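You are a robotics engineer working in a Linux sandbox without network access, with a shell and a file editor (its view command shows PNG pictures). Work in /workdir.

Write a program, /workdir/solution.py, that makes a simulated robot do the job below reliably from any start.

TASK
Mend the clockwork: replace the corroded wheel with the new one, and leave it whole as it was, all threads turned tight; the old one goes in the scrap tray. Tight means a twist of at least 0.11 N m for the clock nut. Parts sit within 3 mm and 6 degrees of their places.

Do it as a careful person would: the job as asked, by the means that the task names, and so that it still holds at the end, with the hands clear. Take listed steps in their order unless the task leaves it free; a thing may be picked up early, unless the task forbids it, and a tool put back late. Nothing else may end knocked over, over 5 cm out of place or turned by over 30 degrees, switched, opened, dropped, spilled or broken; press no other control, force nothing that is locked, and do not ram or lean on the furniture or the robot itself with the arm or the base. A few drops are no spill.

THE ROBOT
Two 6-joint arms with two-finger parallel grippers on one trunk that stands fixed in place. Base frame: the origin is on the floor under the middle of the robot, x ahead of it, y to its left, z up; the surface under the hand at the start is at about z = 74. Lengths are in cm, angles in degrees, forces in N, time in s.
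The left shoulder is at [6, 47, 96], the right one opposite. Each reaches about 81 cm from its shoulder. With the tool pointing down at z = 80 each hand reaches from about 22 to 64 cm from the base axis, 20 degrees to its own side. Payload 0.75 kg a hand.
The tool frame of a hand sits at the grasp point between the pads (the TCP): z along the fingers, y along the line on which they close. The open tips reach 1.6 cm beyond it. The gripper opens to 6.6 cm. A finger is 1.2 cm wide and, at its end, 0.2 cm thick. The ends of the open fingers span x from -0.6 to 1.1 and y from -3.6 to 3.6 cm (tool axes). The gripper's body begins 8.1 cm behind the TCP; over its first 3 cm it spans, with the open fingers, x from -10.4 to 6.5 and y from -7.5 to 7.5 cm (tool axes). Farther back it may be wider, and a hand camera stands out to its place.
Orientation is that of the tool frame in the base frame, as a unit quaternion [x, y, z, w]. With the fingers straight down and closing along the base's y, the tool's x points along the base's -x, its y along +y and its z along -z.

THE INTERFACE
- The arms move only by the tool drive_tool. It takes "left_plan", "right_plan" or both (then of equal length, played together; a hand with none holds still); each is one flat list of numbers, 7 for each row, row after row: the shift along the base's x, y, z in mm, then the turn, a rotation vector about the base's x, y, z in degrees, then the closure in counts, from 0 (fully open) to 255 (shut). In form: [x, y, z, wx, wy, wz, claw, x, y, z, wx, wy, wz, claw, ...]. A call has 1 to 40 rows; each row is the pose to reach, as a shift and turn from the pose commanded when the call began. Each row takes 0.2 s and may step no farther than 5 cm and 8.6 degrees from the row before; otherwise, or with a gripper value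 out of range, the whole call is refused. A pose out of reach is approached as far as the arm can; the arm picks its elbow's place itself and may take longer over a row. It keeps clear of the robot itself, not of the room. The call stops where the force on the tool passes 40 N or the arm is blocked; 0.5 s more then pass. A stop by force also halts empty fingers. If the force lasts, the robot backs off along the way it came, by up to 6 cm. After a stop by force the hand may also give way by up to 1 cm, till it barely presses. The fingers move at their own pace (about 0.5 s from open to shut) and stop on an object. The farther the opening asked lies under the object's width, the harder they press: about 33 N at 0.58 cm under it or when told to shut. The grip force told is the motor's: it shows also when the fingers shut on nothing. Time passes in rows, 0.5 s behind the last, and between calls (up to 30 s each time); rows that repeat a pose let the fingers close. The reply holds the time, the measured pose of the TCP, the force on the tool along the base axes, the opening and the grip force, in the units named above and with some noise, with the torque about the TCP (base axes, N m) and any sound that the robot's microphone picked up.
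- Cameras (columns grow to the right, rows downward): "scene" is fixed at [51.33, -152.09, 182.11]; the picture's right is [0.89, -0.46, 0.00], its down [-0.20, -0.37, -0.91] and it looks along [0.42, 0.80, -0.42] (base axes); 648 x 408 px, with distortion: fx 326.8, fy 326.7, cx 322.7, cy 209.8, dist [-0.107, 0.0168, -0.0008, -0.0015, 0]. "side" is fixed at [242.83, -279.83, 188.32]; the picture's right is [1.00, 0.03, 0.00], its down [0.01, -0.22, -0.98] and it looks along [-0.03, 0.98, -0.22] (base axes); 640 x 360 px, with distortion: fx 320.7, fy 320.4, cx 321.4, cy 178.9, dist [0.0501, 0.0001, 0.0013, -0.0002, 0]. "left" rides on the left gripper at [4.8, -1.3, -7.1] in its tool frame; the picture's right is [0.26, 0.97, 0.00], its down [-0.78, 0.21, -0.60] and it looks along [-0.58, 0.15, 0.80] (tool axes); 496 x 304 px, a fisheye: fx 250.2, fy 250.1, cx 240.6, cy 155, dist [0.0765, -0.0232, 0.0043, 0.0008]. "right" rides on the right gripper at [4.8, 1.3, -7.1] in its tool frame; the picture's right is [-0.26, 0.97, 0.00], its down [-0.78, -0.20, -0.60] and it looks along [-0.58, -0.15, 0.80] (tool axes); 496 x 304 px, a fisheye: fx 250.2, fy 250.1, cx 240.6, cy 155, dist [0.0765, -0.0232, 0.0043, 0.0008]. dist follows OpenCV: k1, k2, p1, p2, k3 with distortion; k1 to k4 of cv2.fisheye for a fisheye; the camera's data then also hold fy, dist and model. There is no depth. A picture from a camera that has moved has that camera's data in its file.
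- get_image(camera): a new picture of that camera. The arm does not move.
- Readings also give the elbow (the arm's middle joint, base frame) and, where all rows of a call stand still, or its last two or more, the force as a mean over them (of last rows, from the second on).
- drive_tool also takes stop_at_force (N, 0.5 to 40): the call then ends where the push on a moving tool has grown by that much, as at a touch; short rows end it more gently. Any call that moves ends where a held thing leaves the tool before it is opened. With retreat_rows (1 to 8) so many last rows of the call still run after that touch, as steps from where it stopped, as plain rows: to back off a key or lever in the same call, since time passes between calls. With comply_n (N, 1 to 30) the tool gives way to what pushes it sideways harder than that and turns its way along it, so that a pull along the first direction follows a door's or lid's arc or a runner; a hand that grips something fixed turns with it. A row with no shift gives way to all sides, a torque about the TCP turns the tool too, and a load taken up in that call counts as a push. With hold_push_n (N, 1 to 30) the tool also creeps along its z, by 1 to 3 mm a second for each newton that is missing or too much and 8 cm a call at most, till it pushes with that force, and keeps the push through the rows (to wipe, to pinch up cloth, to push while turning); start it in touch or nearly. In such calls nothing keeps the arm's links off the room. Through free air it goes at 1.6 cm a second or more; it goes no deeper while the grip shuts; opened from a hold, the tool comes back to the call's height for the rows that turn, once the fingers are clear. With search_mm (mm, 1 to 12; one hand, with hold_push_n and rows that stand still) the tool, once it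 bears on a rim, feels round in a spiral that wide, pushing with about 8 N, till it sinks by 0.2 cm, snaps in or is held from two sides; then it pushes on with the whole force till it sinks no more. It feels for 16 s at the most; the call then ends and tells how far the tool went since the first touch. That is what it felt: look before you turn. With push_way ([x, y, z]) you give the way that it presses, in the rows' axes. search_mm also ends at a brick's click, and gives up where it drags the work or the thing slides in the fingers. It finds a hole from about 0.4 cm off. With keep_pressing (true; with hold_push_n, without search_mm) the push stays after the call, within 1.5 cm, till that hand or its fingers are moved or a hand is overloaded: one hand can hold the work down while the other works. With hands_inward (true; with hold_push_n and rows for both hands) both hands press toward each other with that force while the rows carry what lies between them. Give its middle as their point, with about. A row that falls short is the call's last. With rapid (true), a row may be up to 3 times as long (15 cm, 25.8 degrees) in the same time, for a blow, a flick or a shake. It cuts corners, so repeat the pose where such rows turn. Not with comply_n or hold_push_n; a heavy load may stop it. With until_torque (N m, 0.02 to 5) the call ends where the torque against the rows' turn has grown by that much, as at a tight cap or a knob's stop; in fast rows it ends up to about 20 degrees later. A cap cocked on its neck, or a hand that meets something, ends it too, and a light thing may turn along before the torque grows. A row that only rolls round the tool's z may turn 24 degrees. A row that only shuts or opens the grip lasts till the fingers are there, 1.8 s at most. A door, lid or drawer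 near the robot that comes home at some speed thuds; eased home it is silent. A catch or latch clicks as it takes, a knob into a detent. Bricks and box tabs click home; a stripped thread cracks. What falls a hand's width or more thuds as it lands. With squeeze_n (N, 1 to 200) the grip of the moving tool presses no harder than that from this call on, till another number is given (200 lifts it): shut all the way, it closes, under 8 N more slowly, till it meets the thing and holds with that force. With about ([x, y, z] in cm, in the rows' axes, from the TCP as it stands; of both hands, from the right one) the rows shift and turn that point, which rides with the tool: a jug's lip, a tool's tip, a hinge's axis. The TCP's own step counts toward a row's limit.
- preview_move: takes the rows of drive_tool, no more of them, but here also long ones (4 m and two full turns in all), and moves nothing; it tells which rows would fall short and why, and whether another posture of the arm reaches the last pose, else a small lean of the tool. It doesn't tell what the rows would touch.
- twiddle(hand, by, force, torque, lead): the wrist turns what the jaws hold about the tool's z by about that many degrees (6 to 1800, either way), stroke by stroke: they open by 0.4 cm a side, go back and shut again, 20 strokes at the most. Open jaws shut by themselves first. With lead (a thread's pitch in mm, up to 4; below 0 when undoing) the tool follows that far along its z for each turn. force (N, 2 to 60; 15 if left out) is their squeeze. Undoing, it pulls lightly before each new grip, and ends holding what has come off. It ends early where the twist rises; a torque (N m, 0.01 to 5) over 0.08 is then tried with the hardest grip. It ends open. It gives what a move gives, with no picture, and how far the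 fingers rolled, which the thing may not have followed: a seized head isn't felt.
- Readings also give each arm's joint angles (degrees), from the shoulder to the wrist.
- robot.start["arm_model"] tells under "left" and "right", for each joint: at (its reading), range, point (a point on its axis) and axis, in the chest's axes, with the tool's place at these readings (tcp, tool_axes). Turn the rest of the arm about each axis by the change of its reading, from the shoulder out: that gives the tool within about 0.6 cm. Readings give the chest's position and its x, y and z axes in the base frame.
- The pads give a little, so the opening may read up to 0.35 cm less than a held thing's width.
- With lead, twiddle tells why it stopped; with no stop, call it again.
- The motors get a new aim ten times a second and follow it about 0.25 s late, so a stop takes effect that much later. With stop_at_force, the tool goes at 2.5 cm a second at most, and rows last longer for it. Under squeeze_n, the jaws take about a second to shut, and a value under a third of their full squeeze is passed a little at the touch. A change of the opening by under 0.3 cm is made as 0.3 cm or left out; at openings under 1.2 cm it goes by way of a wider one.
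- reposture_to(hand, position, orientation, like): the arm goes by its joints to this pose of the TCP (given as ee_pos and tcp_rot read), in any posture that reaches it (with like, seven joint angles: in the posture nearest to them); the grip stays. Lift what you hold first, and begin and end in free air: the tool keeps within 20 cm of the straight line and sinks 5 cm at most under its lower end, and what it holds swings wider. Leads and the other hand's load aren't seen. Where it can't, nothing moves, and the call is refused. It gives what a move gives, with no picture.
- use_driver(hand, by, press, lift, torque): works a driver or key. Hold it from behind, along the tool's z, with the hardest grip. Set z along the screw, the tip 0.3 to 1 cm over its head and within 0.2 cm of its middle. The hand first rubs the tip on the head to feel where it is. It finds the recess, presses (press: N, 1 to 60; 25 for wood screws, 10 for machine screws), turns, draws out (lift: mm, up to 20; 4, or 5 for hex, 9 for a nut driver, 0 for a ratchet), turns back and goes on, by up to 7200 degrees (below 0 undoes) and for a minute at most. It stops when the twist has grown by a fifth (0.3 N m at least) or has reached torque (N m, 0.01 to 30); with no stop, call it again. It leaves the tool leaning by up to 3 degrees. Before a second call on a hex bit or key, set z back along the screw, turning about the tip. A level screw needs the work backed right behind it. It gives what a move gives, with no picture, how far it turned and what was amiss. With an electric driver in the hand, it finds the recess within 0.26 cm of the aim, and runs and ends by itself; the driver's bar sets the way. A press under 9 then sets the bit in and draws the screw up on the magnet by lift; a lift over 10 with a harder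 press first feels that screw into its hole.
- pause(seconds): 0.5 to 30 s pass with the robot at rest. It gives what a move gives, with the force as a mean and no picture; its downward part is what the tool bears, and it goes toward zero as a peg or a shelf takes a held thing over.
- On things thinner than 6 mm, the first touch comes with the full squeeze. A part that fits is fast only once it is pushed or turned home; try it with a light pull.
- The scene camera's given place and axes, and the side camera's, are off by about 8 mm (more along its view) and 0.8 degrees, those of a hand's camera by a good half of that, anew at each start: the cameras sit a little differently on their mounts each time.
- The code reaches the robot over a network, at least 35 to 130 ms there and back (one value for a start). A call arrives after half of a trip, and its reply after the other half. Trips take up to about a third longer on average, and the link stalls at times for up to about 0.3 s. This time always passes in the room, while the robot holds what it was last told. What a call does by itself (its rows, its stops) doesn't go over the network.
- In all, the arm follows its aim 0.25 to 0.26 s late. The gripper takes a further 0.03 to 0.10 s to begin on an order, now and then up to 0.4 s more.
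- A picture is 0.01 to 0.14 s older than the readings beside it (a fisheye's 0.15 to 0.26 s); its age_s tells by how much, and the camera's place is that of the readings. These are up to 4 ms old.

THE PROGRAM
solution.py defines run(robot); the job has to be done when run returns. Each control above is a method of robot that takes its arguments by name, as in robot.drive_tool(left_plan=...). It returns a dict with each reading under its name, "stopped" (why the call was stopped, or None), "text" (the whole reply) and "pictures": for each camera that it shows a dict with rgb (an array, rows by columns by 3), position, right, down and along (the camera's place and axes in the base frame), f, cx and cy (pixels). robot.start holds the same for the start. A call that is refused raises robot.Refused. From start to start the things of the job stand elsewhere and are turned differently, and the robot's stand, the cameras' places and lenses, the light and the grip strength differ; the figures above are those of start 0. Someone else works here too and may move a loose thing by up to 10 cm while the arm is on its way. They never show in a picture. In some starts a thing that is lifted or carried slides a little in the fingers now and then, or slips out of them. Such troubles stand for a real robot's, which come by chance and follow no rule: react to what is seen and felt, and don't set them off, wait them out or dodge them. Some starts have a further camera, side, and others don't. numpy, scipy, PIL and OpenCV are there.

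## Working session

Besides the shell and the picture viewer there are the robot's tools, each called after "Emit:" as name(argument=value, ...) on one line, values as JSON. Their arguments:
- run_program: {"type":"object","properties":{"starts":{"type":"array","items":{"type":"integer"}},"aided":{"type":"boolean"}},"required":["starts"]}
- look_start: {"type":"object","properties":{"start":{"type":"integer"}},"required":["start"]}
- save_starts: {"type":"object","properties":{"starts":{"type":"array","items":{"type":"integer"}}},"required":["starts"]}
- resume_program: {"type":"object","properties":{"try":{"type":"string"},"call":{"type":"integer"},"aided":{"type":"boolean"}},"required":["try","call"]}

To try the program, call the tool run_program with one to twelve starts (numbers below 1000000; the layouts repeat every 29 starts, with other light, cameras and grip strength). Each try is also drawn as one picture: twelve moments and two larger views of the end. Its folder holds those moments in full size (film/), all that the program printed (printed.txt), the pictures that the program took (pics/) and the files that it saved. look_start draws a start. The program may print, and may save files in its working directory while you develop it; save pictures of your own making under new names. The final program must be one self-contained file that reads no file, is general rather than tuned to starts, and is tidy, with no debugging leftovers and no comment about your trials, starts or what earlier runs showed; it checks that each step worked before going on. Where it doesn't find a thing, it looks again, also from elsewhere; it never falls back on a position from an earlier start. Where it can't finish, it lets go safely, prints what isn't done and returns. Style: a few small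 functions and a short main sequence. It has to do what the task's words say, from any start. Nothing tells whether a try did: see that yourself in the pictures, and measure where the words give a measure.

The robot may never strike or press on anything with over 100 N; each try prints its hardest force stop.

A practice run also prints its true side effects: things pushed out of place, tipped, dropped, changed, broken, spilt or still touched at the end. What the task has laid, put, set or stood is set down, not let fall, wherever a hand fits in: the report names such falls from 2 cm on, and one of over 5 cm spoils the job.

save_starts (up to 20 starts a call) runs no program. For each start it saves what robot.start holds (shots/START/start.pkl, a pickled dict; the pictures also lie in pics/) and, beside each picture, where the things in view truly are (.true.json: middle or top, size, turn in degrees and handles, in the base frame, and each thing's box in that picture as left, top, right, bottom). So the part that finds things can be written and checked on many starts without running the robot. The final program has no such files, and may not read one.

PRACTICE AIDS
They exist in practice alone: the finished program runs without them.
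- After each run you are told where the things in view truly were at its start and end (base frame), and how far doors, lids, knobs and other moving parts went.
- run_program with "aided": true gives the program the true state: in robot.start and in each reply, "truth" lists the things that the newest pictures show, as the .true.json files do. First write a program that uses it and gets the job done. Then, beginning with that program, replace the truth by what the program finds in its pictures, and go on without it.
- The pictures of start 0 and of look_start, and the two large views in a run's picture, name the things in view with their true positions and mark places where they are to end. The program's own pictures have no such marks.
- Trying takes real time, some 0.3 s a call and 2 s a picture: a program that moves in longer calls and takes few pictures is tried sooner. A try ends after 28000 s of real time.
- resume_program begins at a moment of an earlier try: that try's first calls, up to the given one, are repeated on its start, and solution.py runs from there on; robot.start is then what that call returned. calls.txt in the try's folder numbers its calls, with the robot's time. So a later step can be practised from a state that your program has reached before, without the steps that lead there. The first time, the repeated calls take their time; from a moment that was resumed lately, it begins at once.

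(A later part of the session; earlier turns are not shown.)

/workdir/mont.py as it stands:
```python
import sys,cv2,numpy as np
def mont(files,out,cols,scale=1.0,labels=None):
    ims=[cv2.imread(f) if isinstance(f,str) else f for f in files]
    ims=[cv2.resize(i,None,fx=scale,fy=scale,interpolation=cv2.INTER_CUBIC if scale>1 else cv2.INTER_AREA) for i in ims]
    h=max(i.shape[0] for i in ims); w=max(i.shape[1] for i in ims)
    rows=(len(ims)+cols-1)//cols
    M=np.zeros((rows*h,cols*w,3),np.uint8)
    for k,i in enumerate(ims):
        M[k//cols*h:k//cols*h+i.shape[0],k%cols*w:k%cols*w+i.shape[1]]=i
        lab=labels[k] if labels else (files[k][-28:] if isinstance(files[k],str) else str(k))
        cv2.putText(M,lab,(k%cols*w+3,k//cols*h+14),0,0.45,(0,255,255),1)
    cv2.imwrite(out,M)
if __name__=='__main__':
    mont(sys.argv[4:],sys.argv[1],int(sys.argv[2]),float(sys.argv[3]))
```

```bash
cd /workdir; cat src/c_vision.py; cat full.py; cat x7.py; grep -n "sight" runs/068_start110/log.txt | tail -50
```

```text
# ---------------------------------------------------------------- seeing

class View:
    """A picture from a hand's camera, with the place it was taken from."""

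    def __init__(self, picture, tool, mount):
        self.lens, self.tool, self.eye = picture, tool, tool @ mount
        self.rgb = picture['rgb'].astype(np.float32)
        self.hidden = np.pad(np.zeros(np.subtract(self.rgb.shape[:2], 6), np.uint8), 3, constant_values=1)

    def gilded(self):
        """The same view with its glare given the colour of brass."""
        view = copy(self)
        view.rgb = self.rgb - np.maximum(self.rgb[..., 1:2] - 205, 0) * np.float32([0, 0, 2])
        return view

    def pixels(self, points):
        x, y, z = np.moveaxis(apply(inv(self.eye), points), -1, 0)
        radius = np.hypot(x, y) + 1e-9
        angle = np.minimum(np.arctan2(radius, z), 1.4)
        scale = angle * np.polyval([*self.lens['dist'][::-1], 1], angle * angle) / radius
        u, v = self.lens['cx'] + self.lens['f'] * scale * x, self.lens['cy'] + self.lens['fy'] * scale * y
        return np.nan_to_num(np.stack([u, v], -1), nan=-99.0)

    def hide(self, points):
        """Leave out what lies behind the hull of these points."""
        hull = cv2.convexHull(self.pixels(points).round().astype(np.int32))
        cv2.fillConvexPoly(self.hidden, hull, 1)
        cv2.polylines(self.hidden, [hull], True, 1, 4)

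    def without(self, points):
        view = copy(self)
        view.hidden = self.hidden.copy()
        view.hide(points)
        return view

    def shows(self, pixels):
        u, v = np.moveaxis(np.clip(pixels.round().astype(int), 0, np.subtract(self.hidden.shape[::-1], 1)), -1, 0)
        return self.hidden[v, u] == 0

    def colours(self, pixels):
        chunks = np.array_split(pixels.astype(np.float32), len(pixels) // 30000 + 1)
        return np.vstack([cv2.remap(self.rgb, chunk, None, cv2.INTER_LINEAR, borderMode=cv2.BORDER_REPLICATE)
                          for chunk in chunks])

    def trace(self, outline, pose, shifts=0.0):
        """Where an outline's points show from here, and their runs in the picture."""
        placed = moved(outline, pose)
        points, runs = placed[:, :3] + shifts, placed[:, 3:6]
        facing = (np.cross(runs, pose[:3, 2]) * (self.eye[:3, 3] - points)).sum(-1) > 0
        points = points - np.where(facing, outline[:, 9], 0)[..., None] * pose[:3, 2]
        pixels = self.pixels(points)
        return points, pixels, (self.pixels(points + 0.1 * runs) - pixels) * 10

    def match(self, outline, pose, shifts, width):
        """For each shift of an outline, how many of its pieces have their colour on their left, and how many show."""
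        _, pixels, runs = self.trace(outline, pose, shifts)
        gap = runs[..., ::-1] * (-width, width) / norm(outline[:, 3:6], axis=1, keepdims=True)
        left, right = self.colours(pixels - gap), self.colours(pixels + gap)
        contrast = ((left - right) * outline[:, 6:9]).sum(-1) / ((left + right).mean(-1) / 2 + 20)
        shown = self.shows(pixels - gap) & self.shows(pixels + gap)
        return (np.clip(contrast / 0.15, -1, 1) * shown).sum(1), shown.sum(1)

    def edges(self, pixels, runs, colour, reach):
        """For each piece of outline its normal, the distance to the best edge, and whether there is one."""
        normals = runs[:, ::-1] * (-1, 1) / (norm(runs, axis=1, keepdims=True) + 1e-9)
        steps = np.arange(-reach - 2, reach + 2.1, 0.5)
        across = pixels[:, None] + steps[:, None] * normals[:, None]
        profile = np.mean([self.colours(across + part * runs[:, None]) for part in np.linspace(-0.4, 0.4, 5)], 0)
        slope = -2 * gaussian_filter1d((profile * colour[:, None]).sum(-1), 1.4, order=1)
        before, middle, after = slope[:, :-2], slope[:, 1:-1], slope[:, 2:]
        steps = steps[1:-1]
        peaks = (middle >= before) & (middle > after) & (middle > 2.5) & (abs(steps) <= reach)
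        best = np.arange(len(pixels)), (peaks * middle * np.exp(-0.5 * (steps / reach) ** 2)).argmax(1)
        fine = 0.25 * (before - after)[best] / np.minimum((before - 2 * middle + after)[best], -1e-6)
        return normals, steps[best[1]] + fine, peaks[best]


def search(views, outline, pose, span, step, yaws=(0,), allowed=None):
    """The best place for an outline within span of a pose, and how well it matches there (1: fully)."""
    grid = np.arange(-span, span + step / 2, step)
    shifts = np.stack(np.meshgrid(grid, grid, 0.0), -1).reshape(-1, 1, 3)
    if allowed:
        shifts = shifts[allowed(pose[:3, 3] + shifts[:, 0])]
    best, best_score = pose, 0.0
    for yaw in yaws if len(shifts) else ():
        matched, shown = np.sum([view.match(outline, pose @ turn(z=yaw), shifts, step) for view in views], 0)
        scores = matched / np.maximum(shown, 0.6 * len(outline) * len(views))
        if scores.max() > best_score:
            best, best_score = shift(*shifts[scores.argmax(), 0]) @ pose @ turn(z=yaw), scores.max()
    return best, best_score


def fit(sights, pose, about, doubt, reaches=(8, 5, 3, 2, 2)):
    """Move a pose till its outlines lie on edges; gives it with the share of the outline that does.

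    sights are pairs of a view and an outline. doubt tells how far the pose may be off, in cm along and
    degrees round the axes of the frame `about`.
    """
    def posed(change):
        return about @ shift(*change[:3]) @ turn(*change[3:]) @ inv(about) @ pose

    change, stiffness = np.zeros(6), 1 / np.asarray(doubt, float)
    for reach in reaches:
        rows, shown = [], 0
        for view, outline in sights:
            points, pixels, runs = view.trace(outline, posed(change))
            normals, offsets, found = view.edges(pixels, runs, outline[:, 6:9], reach)
            local = apply(inv(posed(change)), points)
            slopes = [((view.pixels(apply(posed(change + d), local)) - pixels) * normals).sum(1) / 1e-3
                      for d in 1e-3 * np.eye(6)]
            rows.append(np.column_stack([*slopes, offsets])[found & view.shows(pixels)])
            shown += max(view.shows(pixels).sum(), len(outline) / 6)
        rows, step = np.vstack(rows), np.zeros(6)
        for _ in range(6):
            weights = 1 / np.hypot(1, (rows[:, 6] - rows[:, :6] @ step) / max(0.4, reach / 5))
            system = np.vstack([rows * weights[:, None], np.c_[np.diag(stiffness), -stiffness * change]])
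            step = np.linalg.lstsq(system[:, :6], system[:, 6], rcond=None)[0]
        change += step
    return posed(change), (abs(rows[:, 6] - rows[:, :6] @ step) < 1).sum() / shown


def settle(views, part, pose, about, doubt, yaws, reaches=(6, 4, 3, 2, 2), least=0.4):
    """Fit a part's outline, then find its turn among yaws by its marks and fit both."""
    fitted, share = fit([(view, part.outline) for view in views], pose, about, doubt, reaches)
    if part.marks is None:
        return fitted, share
    turned, score = search(views, part.marks, fitted, 0, 0.13, yaws)
    if score < least:
        return fitted, 0.0
    return fit([(view, np.vstack([part.outline, part.marks])) for view in views], turned, about, doubt, (3, 2, 2))
import sys; sys.path.insert(0,'/workdir')
from dev import *
def run(robot): staged(robot)
import sys; sys.path.insert(0,'/workdir')
import dev
from dev import *
def begin(robot):
    install(); P[0]=p=Proxy(robot); B[0]=b=pickle.load(open('/workdir/runs/067_start110/state_strip_hour_wheel.pkl','rb'))[2]
    for a in b.arms: a.robot=p; a.reply=robot.start; a.aim=a.command(a.angles()); a.claw=0
    return b,None
dev.begin=begin
def first(b):
    t=b.table; b.busy=None
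    for a in b.arms: b.rest(a)
    b.busy=b.worker
    t.places.update({DIAL:flat((37.6,32.5),43)@shift(x=-0.66),MINUTE_HAND:flat((30,12.2),269)@shift(x=-3.3),HOUR_HAND:flat((50.6,40.2),-1)@shift(x=-2.3),NUT:flat((32.2,1))})
    b.fitted.discard(HOUR_WHEEL); b.fell=(HOUR_WHEEL,flat((42.3,20.9))@shift(z=10))
def run(robot): staged(robot,first=first)
128:  [64] search sight<see_tray<scrap score 1.00 at [ 52.13 -35.91  73.81] yaw 90
129:  [64] fit settle<sight<see_tray share 0.96 at [ 52.13 -35.94  73.8 ] yaw 90.0 tilt 0.1 moved [ 0.   -0.03 -0.01 -0.    0.01  0.05]
130:  [65] search sight<locate<take score 0.91 at [ 52.21 -35.54  74.  ] yaw 0
131:  [65] fit settle<sight<locate share 0.24 at [ 52.03 -35.43  74.06] yaw 0.2 tilt 0.0 moved [-0.18  0.11  0.06  0.04  0.    0.01]
135:  [72] search sight<see_tray<scrap score 1.00 at [ 52.13 -35.94  73.8 ] yaw 90
136:  [72] fit settle<sight<see_tray share 1.00 at [ 52.2  -35.97  73.79] yaw 89.9 tilt 0.1 moved [ 0.07 -0.03 -0.    0.    0.01 -0.16]
137:  [73] search sight<locate<take score 0.93 at [ 52.22 -35.51  74.  ] yaw 0
138:  [73] fit settle<sight<locate share 0.24 at [ 52.1  -35.42  74.06] yaw 0.0 tilt 0.0 moved [-0.12  0.09  0.06  0.02 -0.01  0.01]
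142:  [80] search sight<see_tray<scrap score 1.00 at [ 52.2  -35.97  73.79] yaw 90
143:  [80] fit settle<sight<see_tray share 1.00 at [ 52.12 -35.91  73.8 ] yaw 90.1 tilt 0.1 moved [-0.08  0.05  0.   -0.    0.01  0.25]
144:  [81] search sight<locate<take score 1.00 at [ 51.94 -35.79  74.91] yaw -0
145:  [81] fit settle<sight<locate share 0.84 at [ 51.93 -35.72  74.79] yaw -0.4 tilt 0.9 moved [-0.01  0.07 -0.12  0.01  0.02 -0.06]
156:  [83] search sight<locate<scrap score 0.98 at [ 52.37 -35.91  74.2 ] yaw 90
157:  [83] fit settle<sight<locate share 0.43 at [ 52.25 -35.78  74.33] yaw 90.1 tilt 0.0 moved [-0.12  0.13  0.13  0.01 -0.02  0.06]
161:  [90] search sight<see_tray<scrap score 1.00 at [ 52.12 -35.91  73.8 ] yaw 90
162:  [90] fit settle<sight<see_tray share 1.00 at [ 52.12 -35.92  73.81] yaw 89.9 tilt 0.1 moved [-0.   -0.01  0.01  0.    0.01 -0.17]
163:  [91] search sight<locate<take score 1.00 at [ 52.2  -36.02  74.94] yaw 0
164:  [91] fit settle<sight<locate share 0.82 at [ 52.2  -35.97  74.85] yaw 0.1 tilt 1.1 moved [-0.01  0.05 -0.08  0.01 -0.01 -0.05]
175:  [93] search sight<locate<scrap score 0.99 at [ 52.37 -35.67  74.21] yaw 90
176:  [93] fit settle<sight<locate share 0.44 at [ 52.31 -35.76  74.33] yaw 90.1 tilt 0.0 moved [-0.06 -0.09  0.13  0.01 -0.01  0.06]
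180:  [100] search sight<see_tray<scrap score 1.00 at [ 52.12 -35.92  73.81] yaw 90
181:  [100] fit settle<sight<see_tray share 0.92 at [ 52.15 -35.89  73.8 ] yaw 89.8 tilt 0.1 moved [ 0.02  0.02 -0.01  0.    0.01 -0.11]
182:  [101] search sight<locate<take score 0.98 at [ 52.29 -35.7   74.  ] yaw -0
183:  [101] fit settle<sight<locate share 0.24 at [ 52.26 -35.59  74.06] yaw -0.0 tilt 0.0 moved [-0.03  0.11  0.06  0.02  0.01  0.01]
187:  [108] search sight<see_tray<scrap score 1.00 at [ 52.15 -35.89  73.8 ] yaw 90
188:  [108] fit settle<sight<see_tray share 1.00 at [ 52.16 -35.93  73.79] yaw 90.1 tilt 0.1 moved [ 0.01 -0.04 -0.    0.    0.01  0.3 ]
189:  [109] search sight<locate<take score 0.98 at [ 52.3  -35.72  74.  ] yaw -0
190:  [109] fit settle<sight<locate share 0.26 at [ 52.28 -35.62  74.06] yaw -0.1 tilt 0.0 moved [-0.02  0.1   0.06  0.03  0.    0.01]
194:  [116] search sight<see_tray<scrap score 1.00 at [ 52.16 -35.93  73.79] yaw 90
195:  [116] fit settle<sight<see_tray share 0.92 at [ 52.15 -35.85  73.79] yaw 90.2 tilt 0.1 moved [-0.01  0.09 -0.01  0.    0.01  0.04]
196:  [117] search sight<locate<take score 0.94 at [ 52.28 -35.71  74.  ] yaw -0
197:  [117] fit settle<sight<locate share 0.24 at [ 52.33 -35.6   74.05] yaw -0.3 tilt 0.0 moved [0.05 0.12 0.05 0.03 0.   0.  ]
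201:  [124] search sight<see_tray<scrap score 1.00 at [ 52.15 -35.85  73.79] yaw 90
202:  [124] fit settle<sight<see_tray share 0.96 at [ 52.16 -35.93  73.77] yaw 89.9 tilt 0.1 moved [ 0.01 -0.08 -0.02 -0.    0.01 -0.32]
203:  [125] search sight<locate<take score 1.00 at [ 52.3  -35.97  74.91] yaw 0
204:  [125] fit settle<sight<locate share 0.90 at [ 52.29 -35.94  74.83] yaw 0.1 tilt 0.9 moved [-0.01  0.02 -0.08  0.01  0.   -0.05]
215:  [127] search sight<locate<scrap score 0.99 at [ 52.41 -35.68  74.17] yaw 90
216:  [127] fit settle<sight<locate share 0.40 at [ 52.38 -35.78  74.29] yaw 90.1 tilt 0.0 moved [-0.03 -0.1   0.12  0.02 -0.01  0.05]
220:  [134] search sight<see_tray<scrap score 1.00 at [ 52.16 -35.93  73.77] yaw 90
221:  [134] fit settle<sight<see_tray share 0.96 at [ 52.12 -35.88  73.79] yaw 89.9 tilt 0.1 moved [-0.04  0.05  0.01  0.    0.    0.09]
222:  [135] search sight<locate<take score 1.00 at [ 52.37 -36.01  74.92] yaw 0
223:  [135] fit settle<sight<locate share 0.88 at [ 52.35 -35.94  74.83] yaw 0.0 tilt 1.3 moved [-0.03  0.07 -0.09  0.02 -0.01 -0.07]
234:  [137] search sight<locate<scrap score 0.99 at [ 52.12 -35.63  74.19] yaw 90
235:  [137] fit settle<sight<locate share 0.47 at [ 52.11 -35.7   74.31] yaw 90.1 tilt 0.0 moved [-0.01 -0.07  0.12  0.01 -0.01  0.06]
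239:  [144] search sight<see_tray<scrap score 1.00 at [ 52.12 -35.88  73.79] yaw 90
240:  [144] fit settle<sight<see_tray share 0.96 at [ 52.15 -35.94  73.78] yaw 89.9 tilt 0.2 moved [ 0.03 -0.06 -0.01  0.    0.01 -0.04]
241:  [145] search sight<locate<take score 1.00 at [ 52.14 -35.94  74.95] yaw -0
242:  [145] fit settle<sight<locate share 0.86 at [ 52.11 -35.9   74.84] yaw -0.4 tilt 1.0 moved [-0.04  0.04 -0.11  0.01 -0.   -0.07]
253:  [147] search sight<locate<scrap score 0.98 at [ 52.4  -35.69  74.18] yaw 90
254:  [147] fit settle<sight<locate share 0.40 at [ 52.4  -35.77  74.28] yaw 90.0 tilt 0.0 moved [-0.   -0.08  0.1   0.01 -0.01  0.04]
```

```bash
cd /workdir; cat src/b_shapes.py src/e_table.py; cat dv.py; ls runs/068_start110 | head -30
```

```text
# ---------------------------------------------------------------- what things look like
# An outline has one row for each piece of edge: its middle, its run, the colour that is stronger on its
# left, and how much lower it shows when its outer side faces the camera (nan: it does not show then).

LIGHT, WHITE, COOL = np.ones(3) / 3, np.array([0, 0, 1.0]), np.array([-1.0, 0, 1])
BRASS, GREEN, GREY = np.array([0, 1, -1.15]), np.array([-1.0, 1, 0]), np.array([-1.8, 0, 1.4])
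PINS = [polar(8.6, angle, 10.1) for angle in (0, 125, 235)]     # the tops of the pins that hold the dial


def chain(corners, colour, drop=0.0):
    corners = np.asarray(corners, float)
    runs = np.diff(corners, axis=0)
    return np.c_[corners[:-1] + runs / 2, runs, np.tile([*colour, drop], (len(runs), 1))]


def line(start, end, colour, count, drop=0.0):
    return chain(np.linspace(start, end, count + 1), colour, drop)


def ring(radius, z, colour, count, drop=0.0, centre=(0, 0, 0), arc=(0, 360)):
    radius /= np.cos(np.radians(arc[1] - arc[0]) / count / 2)
    return chain([polar(radius, angle, z) + centre for angle in np.linspace(*arc, count + 1)], colour, drop)


def box(x, y, z, colour, count, drop=0.0):
    corners = [(x, -y, z), (x, y, z), (-x, y, z), (-x, -y, z), (x, -y, z)]
    return np.vstack([line(a, b, colour, count, drop) for a, b in zip(corners, corners[1:])])


def moved(outline, pose):
    return np.c_[apply(pose, outline[:, :3]), outline[:, 3:6] @ pose[:3, :3].T, outline[:, 6:]]


def bar(start, end, z, count, angle=0.0):
    """Both sides of a dark bar along a radius; start and end are (radius, half width)."""
    (r0, w0), (r1, w1) = start, end
    sides = line((r0, -w0, z), (r1, -w1, z), -LIGHT, count), line((r1, w1, z), (r0, w0, z), -LIGHT, count)
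    return moved(np.vstack(sides), turn(z=angle))


def stump(radius, start, end, z, count):
    """The flanks and the far end of a brass cylinder that lies along y."""
    arch = chain([(x, end, z + rise) for x, rise, _ in (polar(radius, angle) for angle in range(30, 151, 24))], BRASS)
    arch[:, 9] = 2 * (arch[:, 2] - z)
    return np.vstack([line((radius, start, z), (radius, end, z), BRASS, count), arch,
                      line((-radius, end, z), (-radius, start, z), BRASS, count)])


def dial_marks():
    """The flanks of the numerals and the three eyes: what tells how the dial is turned."""
    marks = []
    for hour, numeral in enumerate('XII I II III IIII V VI VII VIII IX X XI'.split()):
        half = sum(0.14 if letter == 'I' else 0.35 for letter in numeral) - 0.06
        flanks = bar((5.6, half), (6.9, half), 0.9, 3, -30 * hour)
        marks.append(flanks[np.repeat([numeral[-1] == 'I', numeral[0] == 'I'], 3)])
    for angle in map(bearing, PINS):
        marks.append(ring(0.74, 0.75, BRASS, 10, 0.75, polar(8.6, angle), (angle - 100, angle + 100)))
    return np.vstack(marks)


def finger_edges(width, side):
    """The edges of the two fingers, in the tool's frame; the near finger hides its own when nearly shut."""
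    edges = []
    for sign in (1, -1):
        tip = np.array([-0.324, sign * (width / 2 + 0.004), TIPS])
        back = tip + (0.983, sign * 0.183, 0)
        front = np.array([-2.19, sign * 0.604, -6])
        flank = np.array([0.78, sign * 1.78, -4])
        runs = [(back + flank, back + 0.03 * flank, 24)]
        if sign == side or width > 3.2:
            runs += [(tip + 0.03 * front, tip + front, 30), (tip + (0.7, 0, 0), tip + (0.19, 0, 0), 8)]
        edges += [line(*(a, b)[::sign], GREY, count) for a, b, count in runs]
    return np.vstack(edges)


def finger_hull(width, sign):
    """Points all over a finger, in the tool's frame."""
    slices = [*np.linspace((TIPS, -0.35, 0.66, 0, 0.2), (-3, -2, 1.6, 0.46, 2.25), 7),
              (-4.6, -2.6, 2.4, 0.6, 3), (-6.3, -2, 2.6, 0.7, 3.4)]
    return [(x, sign * (width / 2 + y), z) for z, *xs, y0, y1 in slices for x in np.linspace(*xs, 4) for y in (y0, y1)]


def underside(count):
    """A grid of points under the gripper's body and its camera, in the tool's frame."""
    return [(x, y, -8.1 + 0.6 * max(0, x - 3) * (abs(y) < 4))
            for x in np.linspace(-10.4, 6.5, count) for y in np.linspace(-7.5, 7.5, count)]


def gripper_hull(width):
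    return finger_hull(width, 1) + finger_hull(width, -1) + underside(13)


@dataclass(eq=False)
class Part:
    name: str
    outline: np.ndarray
    solid: list                 # upright cylinders that fill it: x, y, top, radius
    radius: float
    height: float
    seat: tuple = None          # its foot on the clock
    entry: float = 0.0          # how far over the seat it meets its post
    tips: float = 0.0           # how far over its foot the fingertips hold it
    width: float = 0.0          # its width in the grip
    marks: np.ndarray = None    # the outline that tells how it is turned
    blade: float = 0.0          # the length of a clock hand
    touch: float = 4.5          # the force, in N, by which it is felt to bear on something
    slant: float = 0.0          # how far it may rest tilted after a fall
    grips: tuple = tuple(range(0, 360, 15))     # by how much the grip may be turned
    upright: 'Part' = None      # of a part that has toppled: the same on its foot
    on_side: bool = False       # whether it lies on its side rather than its head


def hand_solid(radius, length):
    return [(0, 0, 1, radius)] + [(x, 0, 0.2, 0.5) for x in np.linspace(1.5, length - 0.5, 7)]


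def small_wheel(name, colour):
    outline = np.vstack([ring(3.08, 0.3, colour, 40, 0.3), ring(0.24, 1.7, -LIGHT, 10)])
    return Part(name, outline, [(0, 0, 0.3, 3.1), (0, 0, 1.7, 0.85)], 3.1, 1.7, (-2.97, 2.97, 6.8), 1.9, 0.6, 1.5,
                slant=28)


def toppled(part):
    """The nut or a clock hand on its head, and on its side with its foot toward y."""
    radius = part.radius
    body = stump(radius, 0, 0.52, radius, 2)
    on_head = replace(part, slant=0, upright=part)
    on_side = replace(on_head, outline=np.vstack([body, moved(body, turn(z=180))]), solid=[(0, 0, 2 * radius, radius)],
                      height=2 * radius, tips=0.6, width=part.height, grips=(0, 180), on_side=True)
    if not part.blade:
        on_head.outline = np.vstack([ring(radius, 1.1, BRASS, 28, 1.1), part.outline[28:]])
        head, collar = np.delete(on_side.outline, [3, 4, 5], 0), stump(0.65, 0.55, 0.97, radius, 1)
        on_side.outline = on_side.marks = np.vstack([head, collar])
        return [on_head, on_side]
    on_head.marks, on_head.grips = moved(part.marks, shift(z=0.83)), (0, 30, 150, 180, 210, 330)
    edge = moved(bar((1.4, 0.12), (part.marks[:, 0].max(), 0.12), 0, 8), turn(y=6))
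    return [on_head] + [replace(on_side, marks=moved(edge, shift(0, 0.41, radius) @ turn(z=way)), blade=blade)
                        for way, blade in ((0, part.blade), (180, -part.blade))]


NEW_WHEEL, OLD_WHEEL = small_wheel('new wheel', BRASS), small_wheel('corroded wheel', GREEN)
HOUR_WHEEL = Part('hour wheel', np.vstack([ring(3.3, 0.4, BRASS, 40, 0.4), ring(0.42, 3.6, -LIGHT, 10)]),
                  [(0, 0, 0.4, 3.3), (0, 0, 3.6, 0.75)], 3.3, 3.6, (0, 0, 7.5), 6.1, 1.9, 1.45, slant=28)
DIAL = Part('dial ring', np.vstack([ring(7.75, 0.9, WHITE, 90), ring(5.1, 0.9, -WHITE, 60)]),
            [(*polar(6.45, angle, 0.9), 1.6) for angle in range(0, 360, 15)] + [(*pin[:2], 0.8, 0.75) for pin in PINS],
            9.3, 0.9, (0, 0, 8.8), 1.3, 0.05, 3.0, dial_marks(), touch=7, slant=28)
HOUR_HAND = Part('hour hand', np.vstack([ring(1.03, 1, BRASS, 28, 0.95), ring(0.63, 1, -LIGHT, 14)]),
                 hand_solid(1.03, 5.8), 1.05, 1, (0, 0, 10.2), 3.4, 0.35, 2.0,
                 bar((1.4, 0.175), (3.6, 0.175), 0.17, 6), 5.8)
MINUTE_HAND = Part('minute hand', np.vstack([ring(0.845, 1, BRASS, 28, 1), box(0.28, 0.28, 1, -LIGHT, 2)]),
                   hand_solid(0.85, 7.5), 0.85, 1, (0, 0, 11.3), 2.3, 0.35, 1.66,
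                   np.vstack([bar((1.3, 0.2), (6.3, 0.14), 0.17, 12), bar((6.7, 0.28), (7.3, 0.07), 0.17, 3)]), 7.5)
NUT = Part('clock nut', np.vstack([ring(1.05, 1.5, BRASS, 28, 1.15), ring(0.25, 1.5, -LIGHT, 10)]),
           [(0, 0, 1.5, 1.05)], 1.05, 1.5, (0, 0, 12.8), 0.8, 0.45, 2.05, slant=46)
FRONT = NUT, MINUTE_HAND, HOUR_HAND, DIAL, HOUR_WHEEL     # what lies over the corroded wheel, from the top down
TOPPLED = {part: toppled(part) for part in (NUT, MINUTE_HAND, HOUR_HAND)}
RIM = box(6.5, 5.5, 2.4, COOL, 6, 2.4)
TRAY = Part('scrap tray', RIM, [(*point, 1) for point in RIM[:, :3]], 8.5, 2.4)
POSTS = [(0, 0, 13.6, 0.4), (*NEW_WHEEL.seat[:2], 8.6, 0.25)] + [(*pin, 0.5) for pin in PINS]
PLATE = np.vstack([box(9.62, 9.62, 6.48, COOL, 30)]
                  + [ring(0.375, 6.65, LIGHT, 10, centre=polar(11.77, angle)) for angle in range(45, 360, 90)])
# ---------------------------------------------------------------- the table
# Places on the table are complex numbers here, x + iy.

CELLS = np.arange(10, 85)[:, None] + 1j * np.arange(-75, 76)
TRUNK = CELLS.real < 16
TURNS = np.exp(1j * np.radians(np.arange(0, 360, 15)))
BODY = np.array(underside(5))


def spot_of(pose):
    return pose[0, 3] + 1j * pose[1, 3]


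def points_at(spots, z=TABLE):
    return np.stack(np.broadcast_arrays(np.real(spots), np.imag(spots), z), -1)


def lies_flat(pose):
    return pose[2, 3] < TABLE + 0.9 and tilt(pose) < 3


def cells_in(pose, x, y):
    return (abs(apply(inv(pose), points_at(CELLS))[..., :2]) < (x, y)).all(-1)


def wood_cells(view, clock):
    """The cells that show the colour of the table round the clock."""
    pixels = view.pixels(points_at(CELLS))
    red, green, blue = np.moveaxis(cv2.GaussianBlur(view.colours(pixels), (0, 0), 0.6), -1, 0)
    warmth, shown = (red - blue) / (red + blue + 20), view.shows(pixels)
    away = CELLS - spot_of(clock)
    sample = shown & (abs(abs(away) - 23) < 7) & (abs(away.real) < 13)
    if sample.sum() < 30:
        return np.zeros_like(shown)
    return shown & (warmth > np.median(warmth[sample]) - 0.065) & (green < 1.5 * np.median(green[sample]))


def distance_to(cells, spots):
    """How far places are from a set of cells (below zero inside it)."""
    field = distance_transform_edt(~cells) - distance_transform_edt(cells)
    spots = spots - CELLS[0, 0]
    return map_coordinates(field, [spots.real, spots.imag], order=1, mode='nearest') - 0.5


class Table:
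    """Where the table is bare, where the loose things lie, and the room kept for those that are to come."""

    def __init__(self):
        self.clock, self.places, self.kept = np.eye(4), {}, {}
        self.wood = np.zeros(CELLS.shape, bool)

    def standing(self):
        """The cells behind the clock that are neither bare nor the tray: things stand there."""
        tray = cells_in(self.places[TRAY], 8, 7) if TRAY in self.places else False
        return binary_opening(~(self.wood | tray) & (CELLS.real > self.clock[0, 3] + 12), np.ones((3, 5)))

    def apart(self, spots, but):
        """How far places are from the clock and from the loose things other than those named."""
        gaps = [distance_to(cells_in(self.clock, 11.5, 11.5), spots)]
        for part, pose in {**self.kept, **self.places}.items():
            if part not in but:
                gaps += [abs(spots - complex(*apply(pose, (x, 0, 0))[:2])) - part.radius
                         for x in np.linspace(0, part.blade, 3)]
        return np.min(gaps, 0)

    def in_the_way(self, part):
        """Whether a loose part lies on something, or in the room kept for the dial."""
        if part not in self.places:
            return False
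        gap = abs(spot_of(self.places[part]) - spot_of(self.kept[DIAL])) - DIAL.radius - part.radius
        return not lies_flat(self.places[part]) or DIAL not in self.places and gap < 0.5

    def elbow_room(self, tips, ahead, outward, lean, height):
        """How far the gripper's body stays from the clock, with its fingertips so high and leaning outward."""
        way = np.exp(1j * np.angle(outward))[..., None]
        body = ahead[:, None] * (BODY @ (-1, 1j, 0)) / way
        leaning = (body.real + 1j * (TIPS - BODY[:, 2])) * np.exp(1j * np.radians(lean))[..., None]     # out and up
        spots, heights = tips[..., None] + way * (leaning.real + 1j * body.imag), leaning.imag + height
        from_posts = abs(spots - spot_of(self.clock)) - np.where(heights < 10.2, 9, 2)
        return np.where(heights < 7.3, distance_to(cells_in(self.clock, 9.6, 9.6), spots), from_posts).min(-1)

    def awkwardness(self, arm, part, spots, beside=True):
        """For each place and turn of a part, how badly a hand gets at it; beside the clock, that is in its way too."""
        grasp = arm.grasp(part) @ DOWN
        tcp, ahead = spots[:, None] + TURNS * spot_of(grasp), TURNS * np.exp(1j * np.radians(heading(grasp)))
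        outward, lean = tcp - complex(*arm.shoulder[:2]), arm.lean(points_at(tcp, TABLE + 3))
        room = distance_to(self.standing() | TRUNK, tcp[..., None] + ahead[:, None] * (BODY @ (-1, 1j, 0))).min(-1)
        if beside:
            room = np.minimum(room, self.elbow_room(tcp, ahead, outward, lean, part.tips))
        roll = np.degrees(abs(np.angle(ahead / outward)))
        lean += arm.lean(points_at(spots, TABLE + 4))[:, None]
        cramped = np.maximum(0, 1.5 - room) + np.maximum(0, 25 - tcp.real) + np.maximum(0, 27 - abs(outward))
        return 10 * cramped + lean * (0.3 + lean / 20 + roll / 30) + roll / 60 + 100 * (roll > 140)

    def facing(self, arm, part, pose):
        """A round part's pose, turned the way in which a hand gets at it best."""
        best = self.awkwardness(arm, part, np.array([spot_of(pose)]))[0].argmin()
        return shift(*pose[:3, 3]) @ turn(z=np.degrees(np.angle(TURNS[best])))

    def best_place(self, part, arms, turned=0, but=()):
        """The best bare place for a part that these arms get at, also with a grip turned by so much, and its cost."""
        spots = CELLS[self.wood & (CELLS.real < self.clock[0, 3] + 14)]
        body = spots[:, None, None] + TURNS[:, None] * np.linspace(0, part.blade, 3)
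        gap = np.minimum(self.apart(body, [part, part.upright, *but]), distance_to(self.standing(), body)) - part.radius
        gap = np.minimum(gap, distance_to(~self.wood, body) - min(part.radius, 4.5)).min(-1)
        spots, gap = spots[gap.max(1) > 0.5], gap[gap.max(1) > 0.5]
        if not len(spots):
            return None, np.inf
        cost = 6 * np.maximum(0, 2.8 - gap) + 0.1 * abs(spots - spot_of(self.clock))[:, None]
        cost += 0.3 * np.maximum(0, spots.real - self.clock[0, 3] - 3)[:, None]
        for arm in arms:
            awkward = self.awkwardness(arm, part, spots)
            both = np.maximum(awkward, np.roll(awkward, -turned // 15, 1))
            cost += awkward.min(1, keepdims=True) if part.marks is None else both
        where, way = np.unravel_index(cost.argmin(), cost.shape)
        return flat(points_at(spots[where]), np.degrees(np.angle(TURNS[way]))), cost.min()

    def free_place(self, part, arms, turned=0, but=()):
        place, cost = self.best_place(part, arms, turned, but)
        if cost > 150:
            raise Trouble(f'there is no room for the {part.name}')
        return place
"""dv.py RUN cols scale n...  draws the fits of those pictures (n or n:k for k-th fit)"""
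import sys,pickle,glob
from dev import *
from mont import mont
def fits(run):
    out=[]
    try:
        with open(f'{run}/fits.pkl','rb') as f:
            while True: out.append(pickle.load(f))
    except (EOFError,FileNotFoundError): pass
    return out
def draw(v,outline,T,im,sc,col=(0,0,255),hid=None):
    _,px,_=v.trace(outline,T)
    ok=v.shows(px) if hid is None else ~hid[np.clip(px[:,1].round().astype(int),0,303),np.clip(px[:,0].round().astype(int),0,495)]
    for p,o in zip(px,ok):
        if o: cv2.circle(im,tuple(int(x) for x in ((p+.5)*sc-.5)*16),int(10+3*sc),col,-1,cv2.LINE_AA,4)
def runof(r): return r if '/' in r else (glob.glob(f'/workdir/runs/{int(r.split("_")[0]):03d}_start{r.split("_")[1]}') if '_' in r else glob.glob(f'/workdir/runs/{int(r):03d}_*'))[0]
if __name__=='__main__':
    run=runof(sys.argv[1]); cols=int(sys.argv[2]); sc=float(sys.argv[3]); F=fits(run); ims=[]; labs=[]; crop='c' in sys.argv; plain='p' in sys.argv
    for a in sys.argv[4:]:
        if a in 'cp': continue
        for n in (range(int(a.split('-')[0]),int(a.split('-')[1])+1) if '-' in a else [int(a)]):
            d=load(f'{run}/snap_{n:03d}.pkl'); v=view_of(d); im=cv2.resize(d['pic']['rgb'][...,::-1],None,fx=sc,fy=sc,interpolation=cv2.INTER_CUBIC)
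            last={}
            for f in F:
                if f[1]==n and 'mount' not in f[0]: last[f[0]]=f
            if not plain:
              for f,col in zip(last.values(),((0,0,255),(255,0,255),(0,255,0),(255,255,0))): draw(v,f[2],f[4],im,sc,col,np.unpackbits(f[5]).reshape(304,496)>0)
            if crop: im=im[:int(220*sc),int(130*sc):int(350*sc)]
            ims.append(im); labs.append(f"{n} {d['tag'].split('<',1)[-1]}")
    mont(ims,'/workdir/v/m1.png',cols,1,labs)
calls.txt
film
film.png
fits.pkl
hunts.pkl
log.txt
pics
printed.txt
snap_000.pkl
snap_001.pkl
snap_002.pkl
snap_003.pkl
snap_004.pkl
snap_005.pkl
snap_006.pkl
snap_007.pkl
snap_008.pkl
snap_009.pkl
snap_010.pkl
snap_011.pkl
snap_012.pkl
snap_013.pkl
snap_014.pkl
snap_015.pkl
snap_016.pkl
snap_017.pkl
snap_018.pkl
snap_019.pkl
snap_020.pkl
snap_021.pkl
```

```bash
cd /workdir; sed -n 100,160p runs/068_start110/log.txt | cut -c1-220; python3 dv.py 68_110 2 1.6 57 65 81 83
```

```text
    slide put<scrap<attempt 7 calls left 1.08 err [ 0.27 -0.2  -1.08 -0.33 -0.27 -0.28] z/F 0.00/0 -0.24/1 -0.42/0 -0.78/0 -1.00/1 -1.02/3 -1.09/6
      truth corroded wheel [52.0, -35.9, 75.3] yaw 16 tilt 0 z [74.4, 76.1]
  [33] search sight<locate<scrap score 0.99 at [ 52.07 -35.64  74.28] yaw 90
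  [33] fit settle<sight<locate share 0.42 at [ 51.99 -35.6   74.41] yaw 90.1 tilt 0.0 moved [-0.09  0.04  0.13 -0.01 -0.02  0.07]
=== STATE lost4_corroded_wheel t=1192.9 calls 361
  [34] HUNT corroded wheel 0.88 [ 51.97 -35.82  74.64] yaw -0 tilt 1 (4s) truth [52.0, -35.9, 75.3] yaw 16 tilt 0 z [74.4, 76.1]
  [37] HUNT corroded wheel 0.92 [ 51.95 -35.77  74.88] yaw 0 tilt 1 (1s) truth [52.0, -35.9, 75.3] yaw 16 tilt 0 z [74.4, 76.1]
  [40] search sight<see_tray<scrap score 1.00 at [ 52.07 -35.89  73.88] yaw 90
  [40] fit settle<sight<see_tray share 1.00 at [ 52.1  -35.93  73.85] yaw 89.9 tilt 0.0 moved [ 0.03 -0.04 -0.03 -0.    0.01 -0.03]
  [41] search sight<locate<take score 0.93 at [ 52.2  -35.52  74.  ] yaw 0
  [41] fit settle<sight<locate share 0.24 at [ 52.05 -35.44  74.06] yaw 0.1 tilt 0.0 moved [-0.15  0.09  0.06  0.02 -0.    0.01]
=== STATE lost5_corroded_wheel t=1256.2 calls 398
  [42] HUNT corroded wheel 0.83 [ 51.95 -35.8   74.62] yaw 0 tilt 1 (4s) truth [52.0, -35.9, 75.3] yaw 16 tilt 0 z [74.4, 76.1]
  [45] HUNT corroded wheel 0.95 [ 51.94 -35.78  74.86] yaw -0 tilt 1 (1s) truth [52.0, -35.9, 75.3] yaw 16 tilt 0 z [74.4, 76.1]
  [48] search sight<see_tray<scrap score 1.00 at [ 52.1  -35.93  73.85] yaw 90
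  [48] fit settle<sight<see_tray share 0.88 at [ 52.09 -35.95  73.83] yaw 90.0 tilt 0.0 moved [-0.01 -0.02 -0.03 -0.    0.01  0.11]
  [49] search sight<locate<take score 0.94 at [ 52.19 -35.53  74.  ] yaw -0
  [49] fit settle<sight<locate share 0.22 at [ 52.05 -35.45  74.05] yaw -0.1 tilt 0.0 moved [-0.14  0.08  0.05  0.03  0.    0.01]
=== STATE lost6_corroded_wheel t=1319.7 calls 435
  [50] HUNT corroded wheel 0.87 [ 51.95 -35.82  74.62] yaw 0 tilt 1 (4s) truth [52.0, -35.9, 75.3] yaw 16 tilt 0 z [74.4, 76.1]
  [53] HUNT corroded wheel 0.89 [ 51.94 -35.8   74.89] yaw 0 tilt 1 (1s) truth [52.0, -35.9, 75.3] yaw 16 tilt 0 z [74.4, 76.1]
  [56] search sight<see_tray<scrap score 1.00 at [ 52.09 -35.95  73.83] yaw 90
  [56] fit settle<sight<see_tray share 0.96 at [ 52.13 -35.91  73.81] yaw 90.0 tilt 0.1 moved [ 0.04  0.04 -0.02  0.    0.01 -0.07]
  [57] search sight<locate<take score 0.92 at [ 52.19 -35.55  74.  ] yaw 0
  [57] fit settle<sight<locate share 0.30 at [ 52.06 -35.44  74.05] yaw 0.0 tilt 0.0 moved [-0.13  0.11  0.05  0.03 -0.01  0.  ]
=== STATE lost7_corroded_wheel t=1383.1 calls 472
  [58] HUNT corroded wheel 0.82 [ 51.96 -35.83  74.67] yaw 0 tilt 2 (5s) truth [52.0, -35.9, 75.3] yaw 16 tilt 0 z [74.4, 76.1]
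  [61] HUNT corroded wheel 0.94 [ 51.96 -35.79  74.88] yaw 0 tilt 1 (1s) truth [52.0, -35.9, 75.3] yaw 16 tilt 0 z [74.4, 76.1]
  [64] search sight<see_tray<scrap score 1.00 at [ 52.13 -35.91  73.81] yaw 90
  [64] fit settle<sight<see_tray share 0.96 at [ 52.13 -35.94  73.8 ] yaw 90.0 tilt 0.1 moved [ 0.   -0.03 -0.01 -0.    0.01  0.05]
  [65] search sight<locate<take score 0.91 at [ 52.21 -35.54  74.  ] yaw 0
  [65] fit settle<sight<locate share 0.24 at [ 52.03 -35.43  74.06] yaw 0.2 tilt 0.0 moved [-0.18  0.11  0.06  0.04  0.    0.01]
=== STATE lost8_corroded_wheel t=1447.2 calls 509
  [66] HUNT corroded wheel 0.80 [ 51.96 -35.83  74.55] yaw 0 tilt 1 (5s) truth [52.0, -35.9, 75.3] yaw 16 tilt 0 z [74.4, 76.1]
  [69] HUNT corroded wheel 0.94 [ 51.97 -35.76  74.86] yaw 0 tilt 0 (1s) truth [52.0, -35.9, 75.3] yaw 16 tilt 0 z [74.4, 76.1]
  [72] search sight<see_tray<scrap score 1.00 at [ 52.13 -35.94  73.8 ] yaw 90
  [72] fit settle<sight<see_tray share 1.00 at [ 52.2  -35.97  73.79] yaw 89.9 tilt 0.1 moved [ 0.07 -0.03 -0.    0.    0.01 -0.16]
  [73] search sight<locate<take score 0.93 at [ 52.22 -35.51  74.  ] yaw 0
  [73] fit settle<sight<locate share 0.24 at [ 52.1  -35.42  74.06] yaw 0.0 tilt 0.0 moved [-0.12  0.09  0.06  0.02 -0.01  0.01]
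=== STATE lost9_corroded_wheel t=1511.2 calls 546
  [74] HUNT corroded wheel 0.79 [ 51.95 -35.81  74.65] yaw -0 tilt 1 (4s) truth [52.0, -35.9, 75.3] yaw 16 tilt 0 z [74.4, 76.1]
  [77] HUNT corroded wheel 0.90 [ 51.94 -35.79  74.91] yaw -0 tilt 1 (1s) truth [52.0, -35.9, 75.3] yaw 16 tilt 0 z [74.4, 76.1]
  [80] search sight<see_tray<scrap score 1.00 at [ 52.2  -35.97  73.79] yaw 90
  [80] fit settle<sight<see_tray share 1.00 at [ 52.12 -35.91  73.8 ] yaw 90.1 tilt 0.1 moved [-0.08  0.05  0.   -0.    0.01  0.25]
  [81] search sight<locate<take score 1.00 at [ 51.94 -35.79  74.91] yaw -0
  [81] fit settle<sight<locate share 0.84 at [ 51.93 -35.72  74.79] yaw -0.4 tilt 0.9 moved [-0.01  0.07 -0.12  0.01  0.02 -0.06]
  HOLD right corroded wheel hits 0 cost 1.1 turned 75 usual True tilt 1
    servo take<pick<carry 1 calls ok None err [-0.03 -0.01 -0.24  0.1   0.2   0.04]
    slide reach<take<pick 5 calls left -0.06 err [ 0.09 -0.02  0.06  0.36 -0.74  0.06] z/F 0.00/2 -0.19/2 -0.51/1 -0.81/0 -1.09/1
    servo reach<take<pick 0 calls ok None err [ 0.09 -0.02  0.06  0.36 -0.74  0.06]
    grip grab<take<pick 1.42 33.1 N at [ 51.98 -35.42  76.92] F [-3.0, -1.0, -0.5]
      truth corroded wheel [51.9, -35.8, 79.8] yaw 16 tilt 1 z [78.9, 80.7]
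  [82] search see_load<look<pick score 0.97 at [ 51.79 -35.54  79.31] yaw 75
  [82] fit settle<see_load<look share 0.77 at [ 51.79 -35.61  79.29] yaw 74.7 tilt 1.1 moved [ 0.01 -0.08 -0.02  0.33  0.19 -0.05]
    slide put<scrap<attempt 7 calls left 1.31 err [-0.03  0.01 -1.31 -0.18  0.32 -0.24] z/F 0.00/1 -0.19/1 -0.42/0 -0.70/-0 -0.91/1 -1.00/1 -1.03/6
      truth corroded wheel [52.2, -36.1, 75.3] yaw 32 tilt 0 z [74.4, 76.1]
  [83] search sight<locate<scrap score 0.98 at [ 52.37 -35.91  74.2 ] yaw 90
  [83] fit settle<sight<locate share 0.43 at [ 52.25 -35.78  74.33] yaw 90.1 tilt 0.0 moved [-0.12  0.13  0.13  0.01 -0.02  0.06]
=== STATE lost10_corroded_wheel t=1598.0 calls 607
  [84] HUNT corroded wheel 0.91 [ 52.24 -36.04  74.64] yaw -0 tilt 1 (5s) truth [52.2, -36.1, 75.3] yaw 32 tilt 0 z [74.4, 76.1]
  [87] HUNT corroded wheel 0.91 [ 52.2  -36.02  74.94] yaw 0 tilt 1 (1s) truth [52.2, -36.1, 75.3] yaw 32 tilt 0 z [74.4, 76.1]
```

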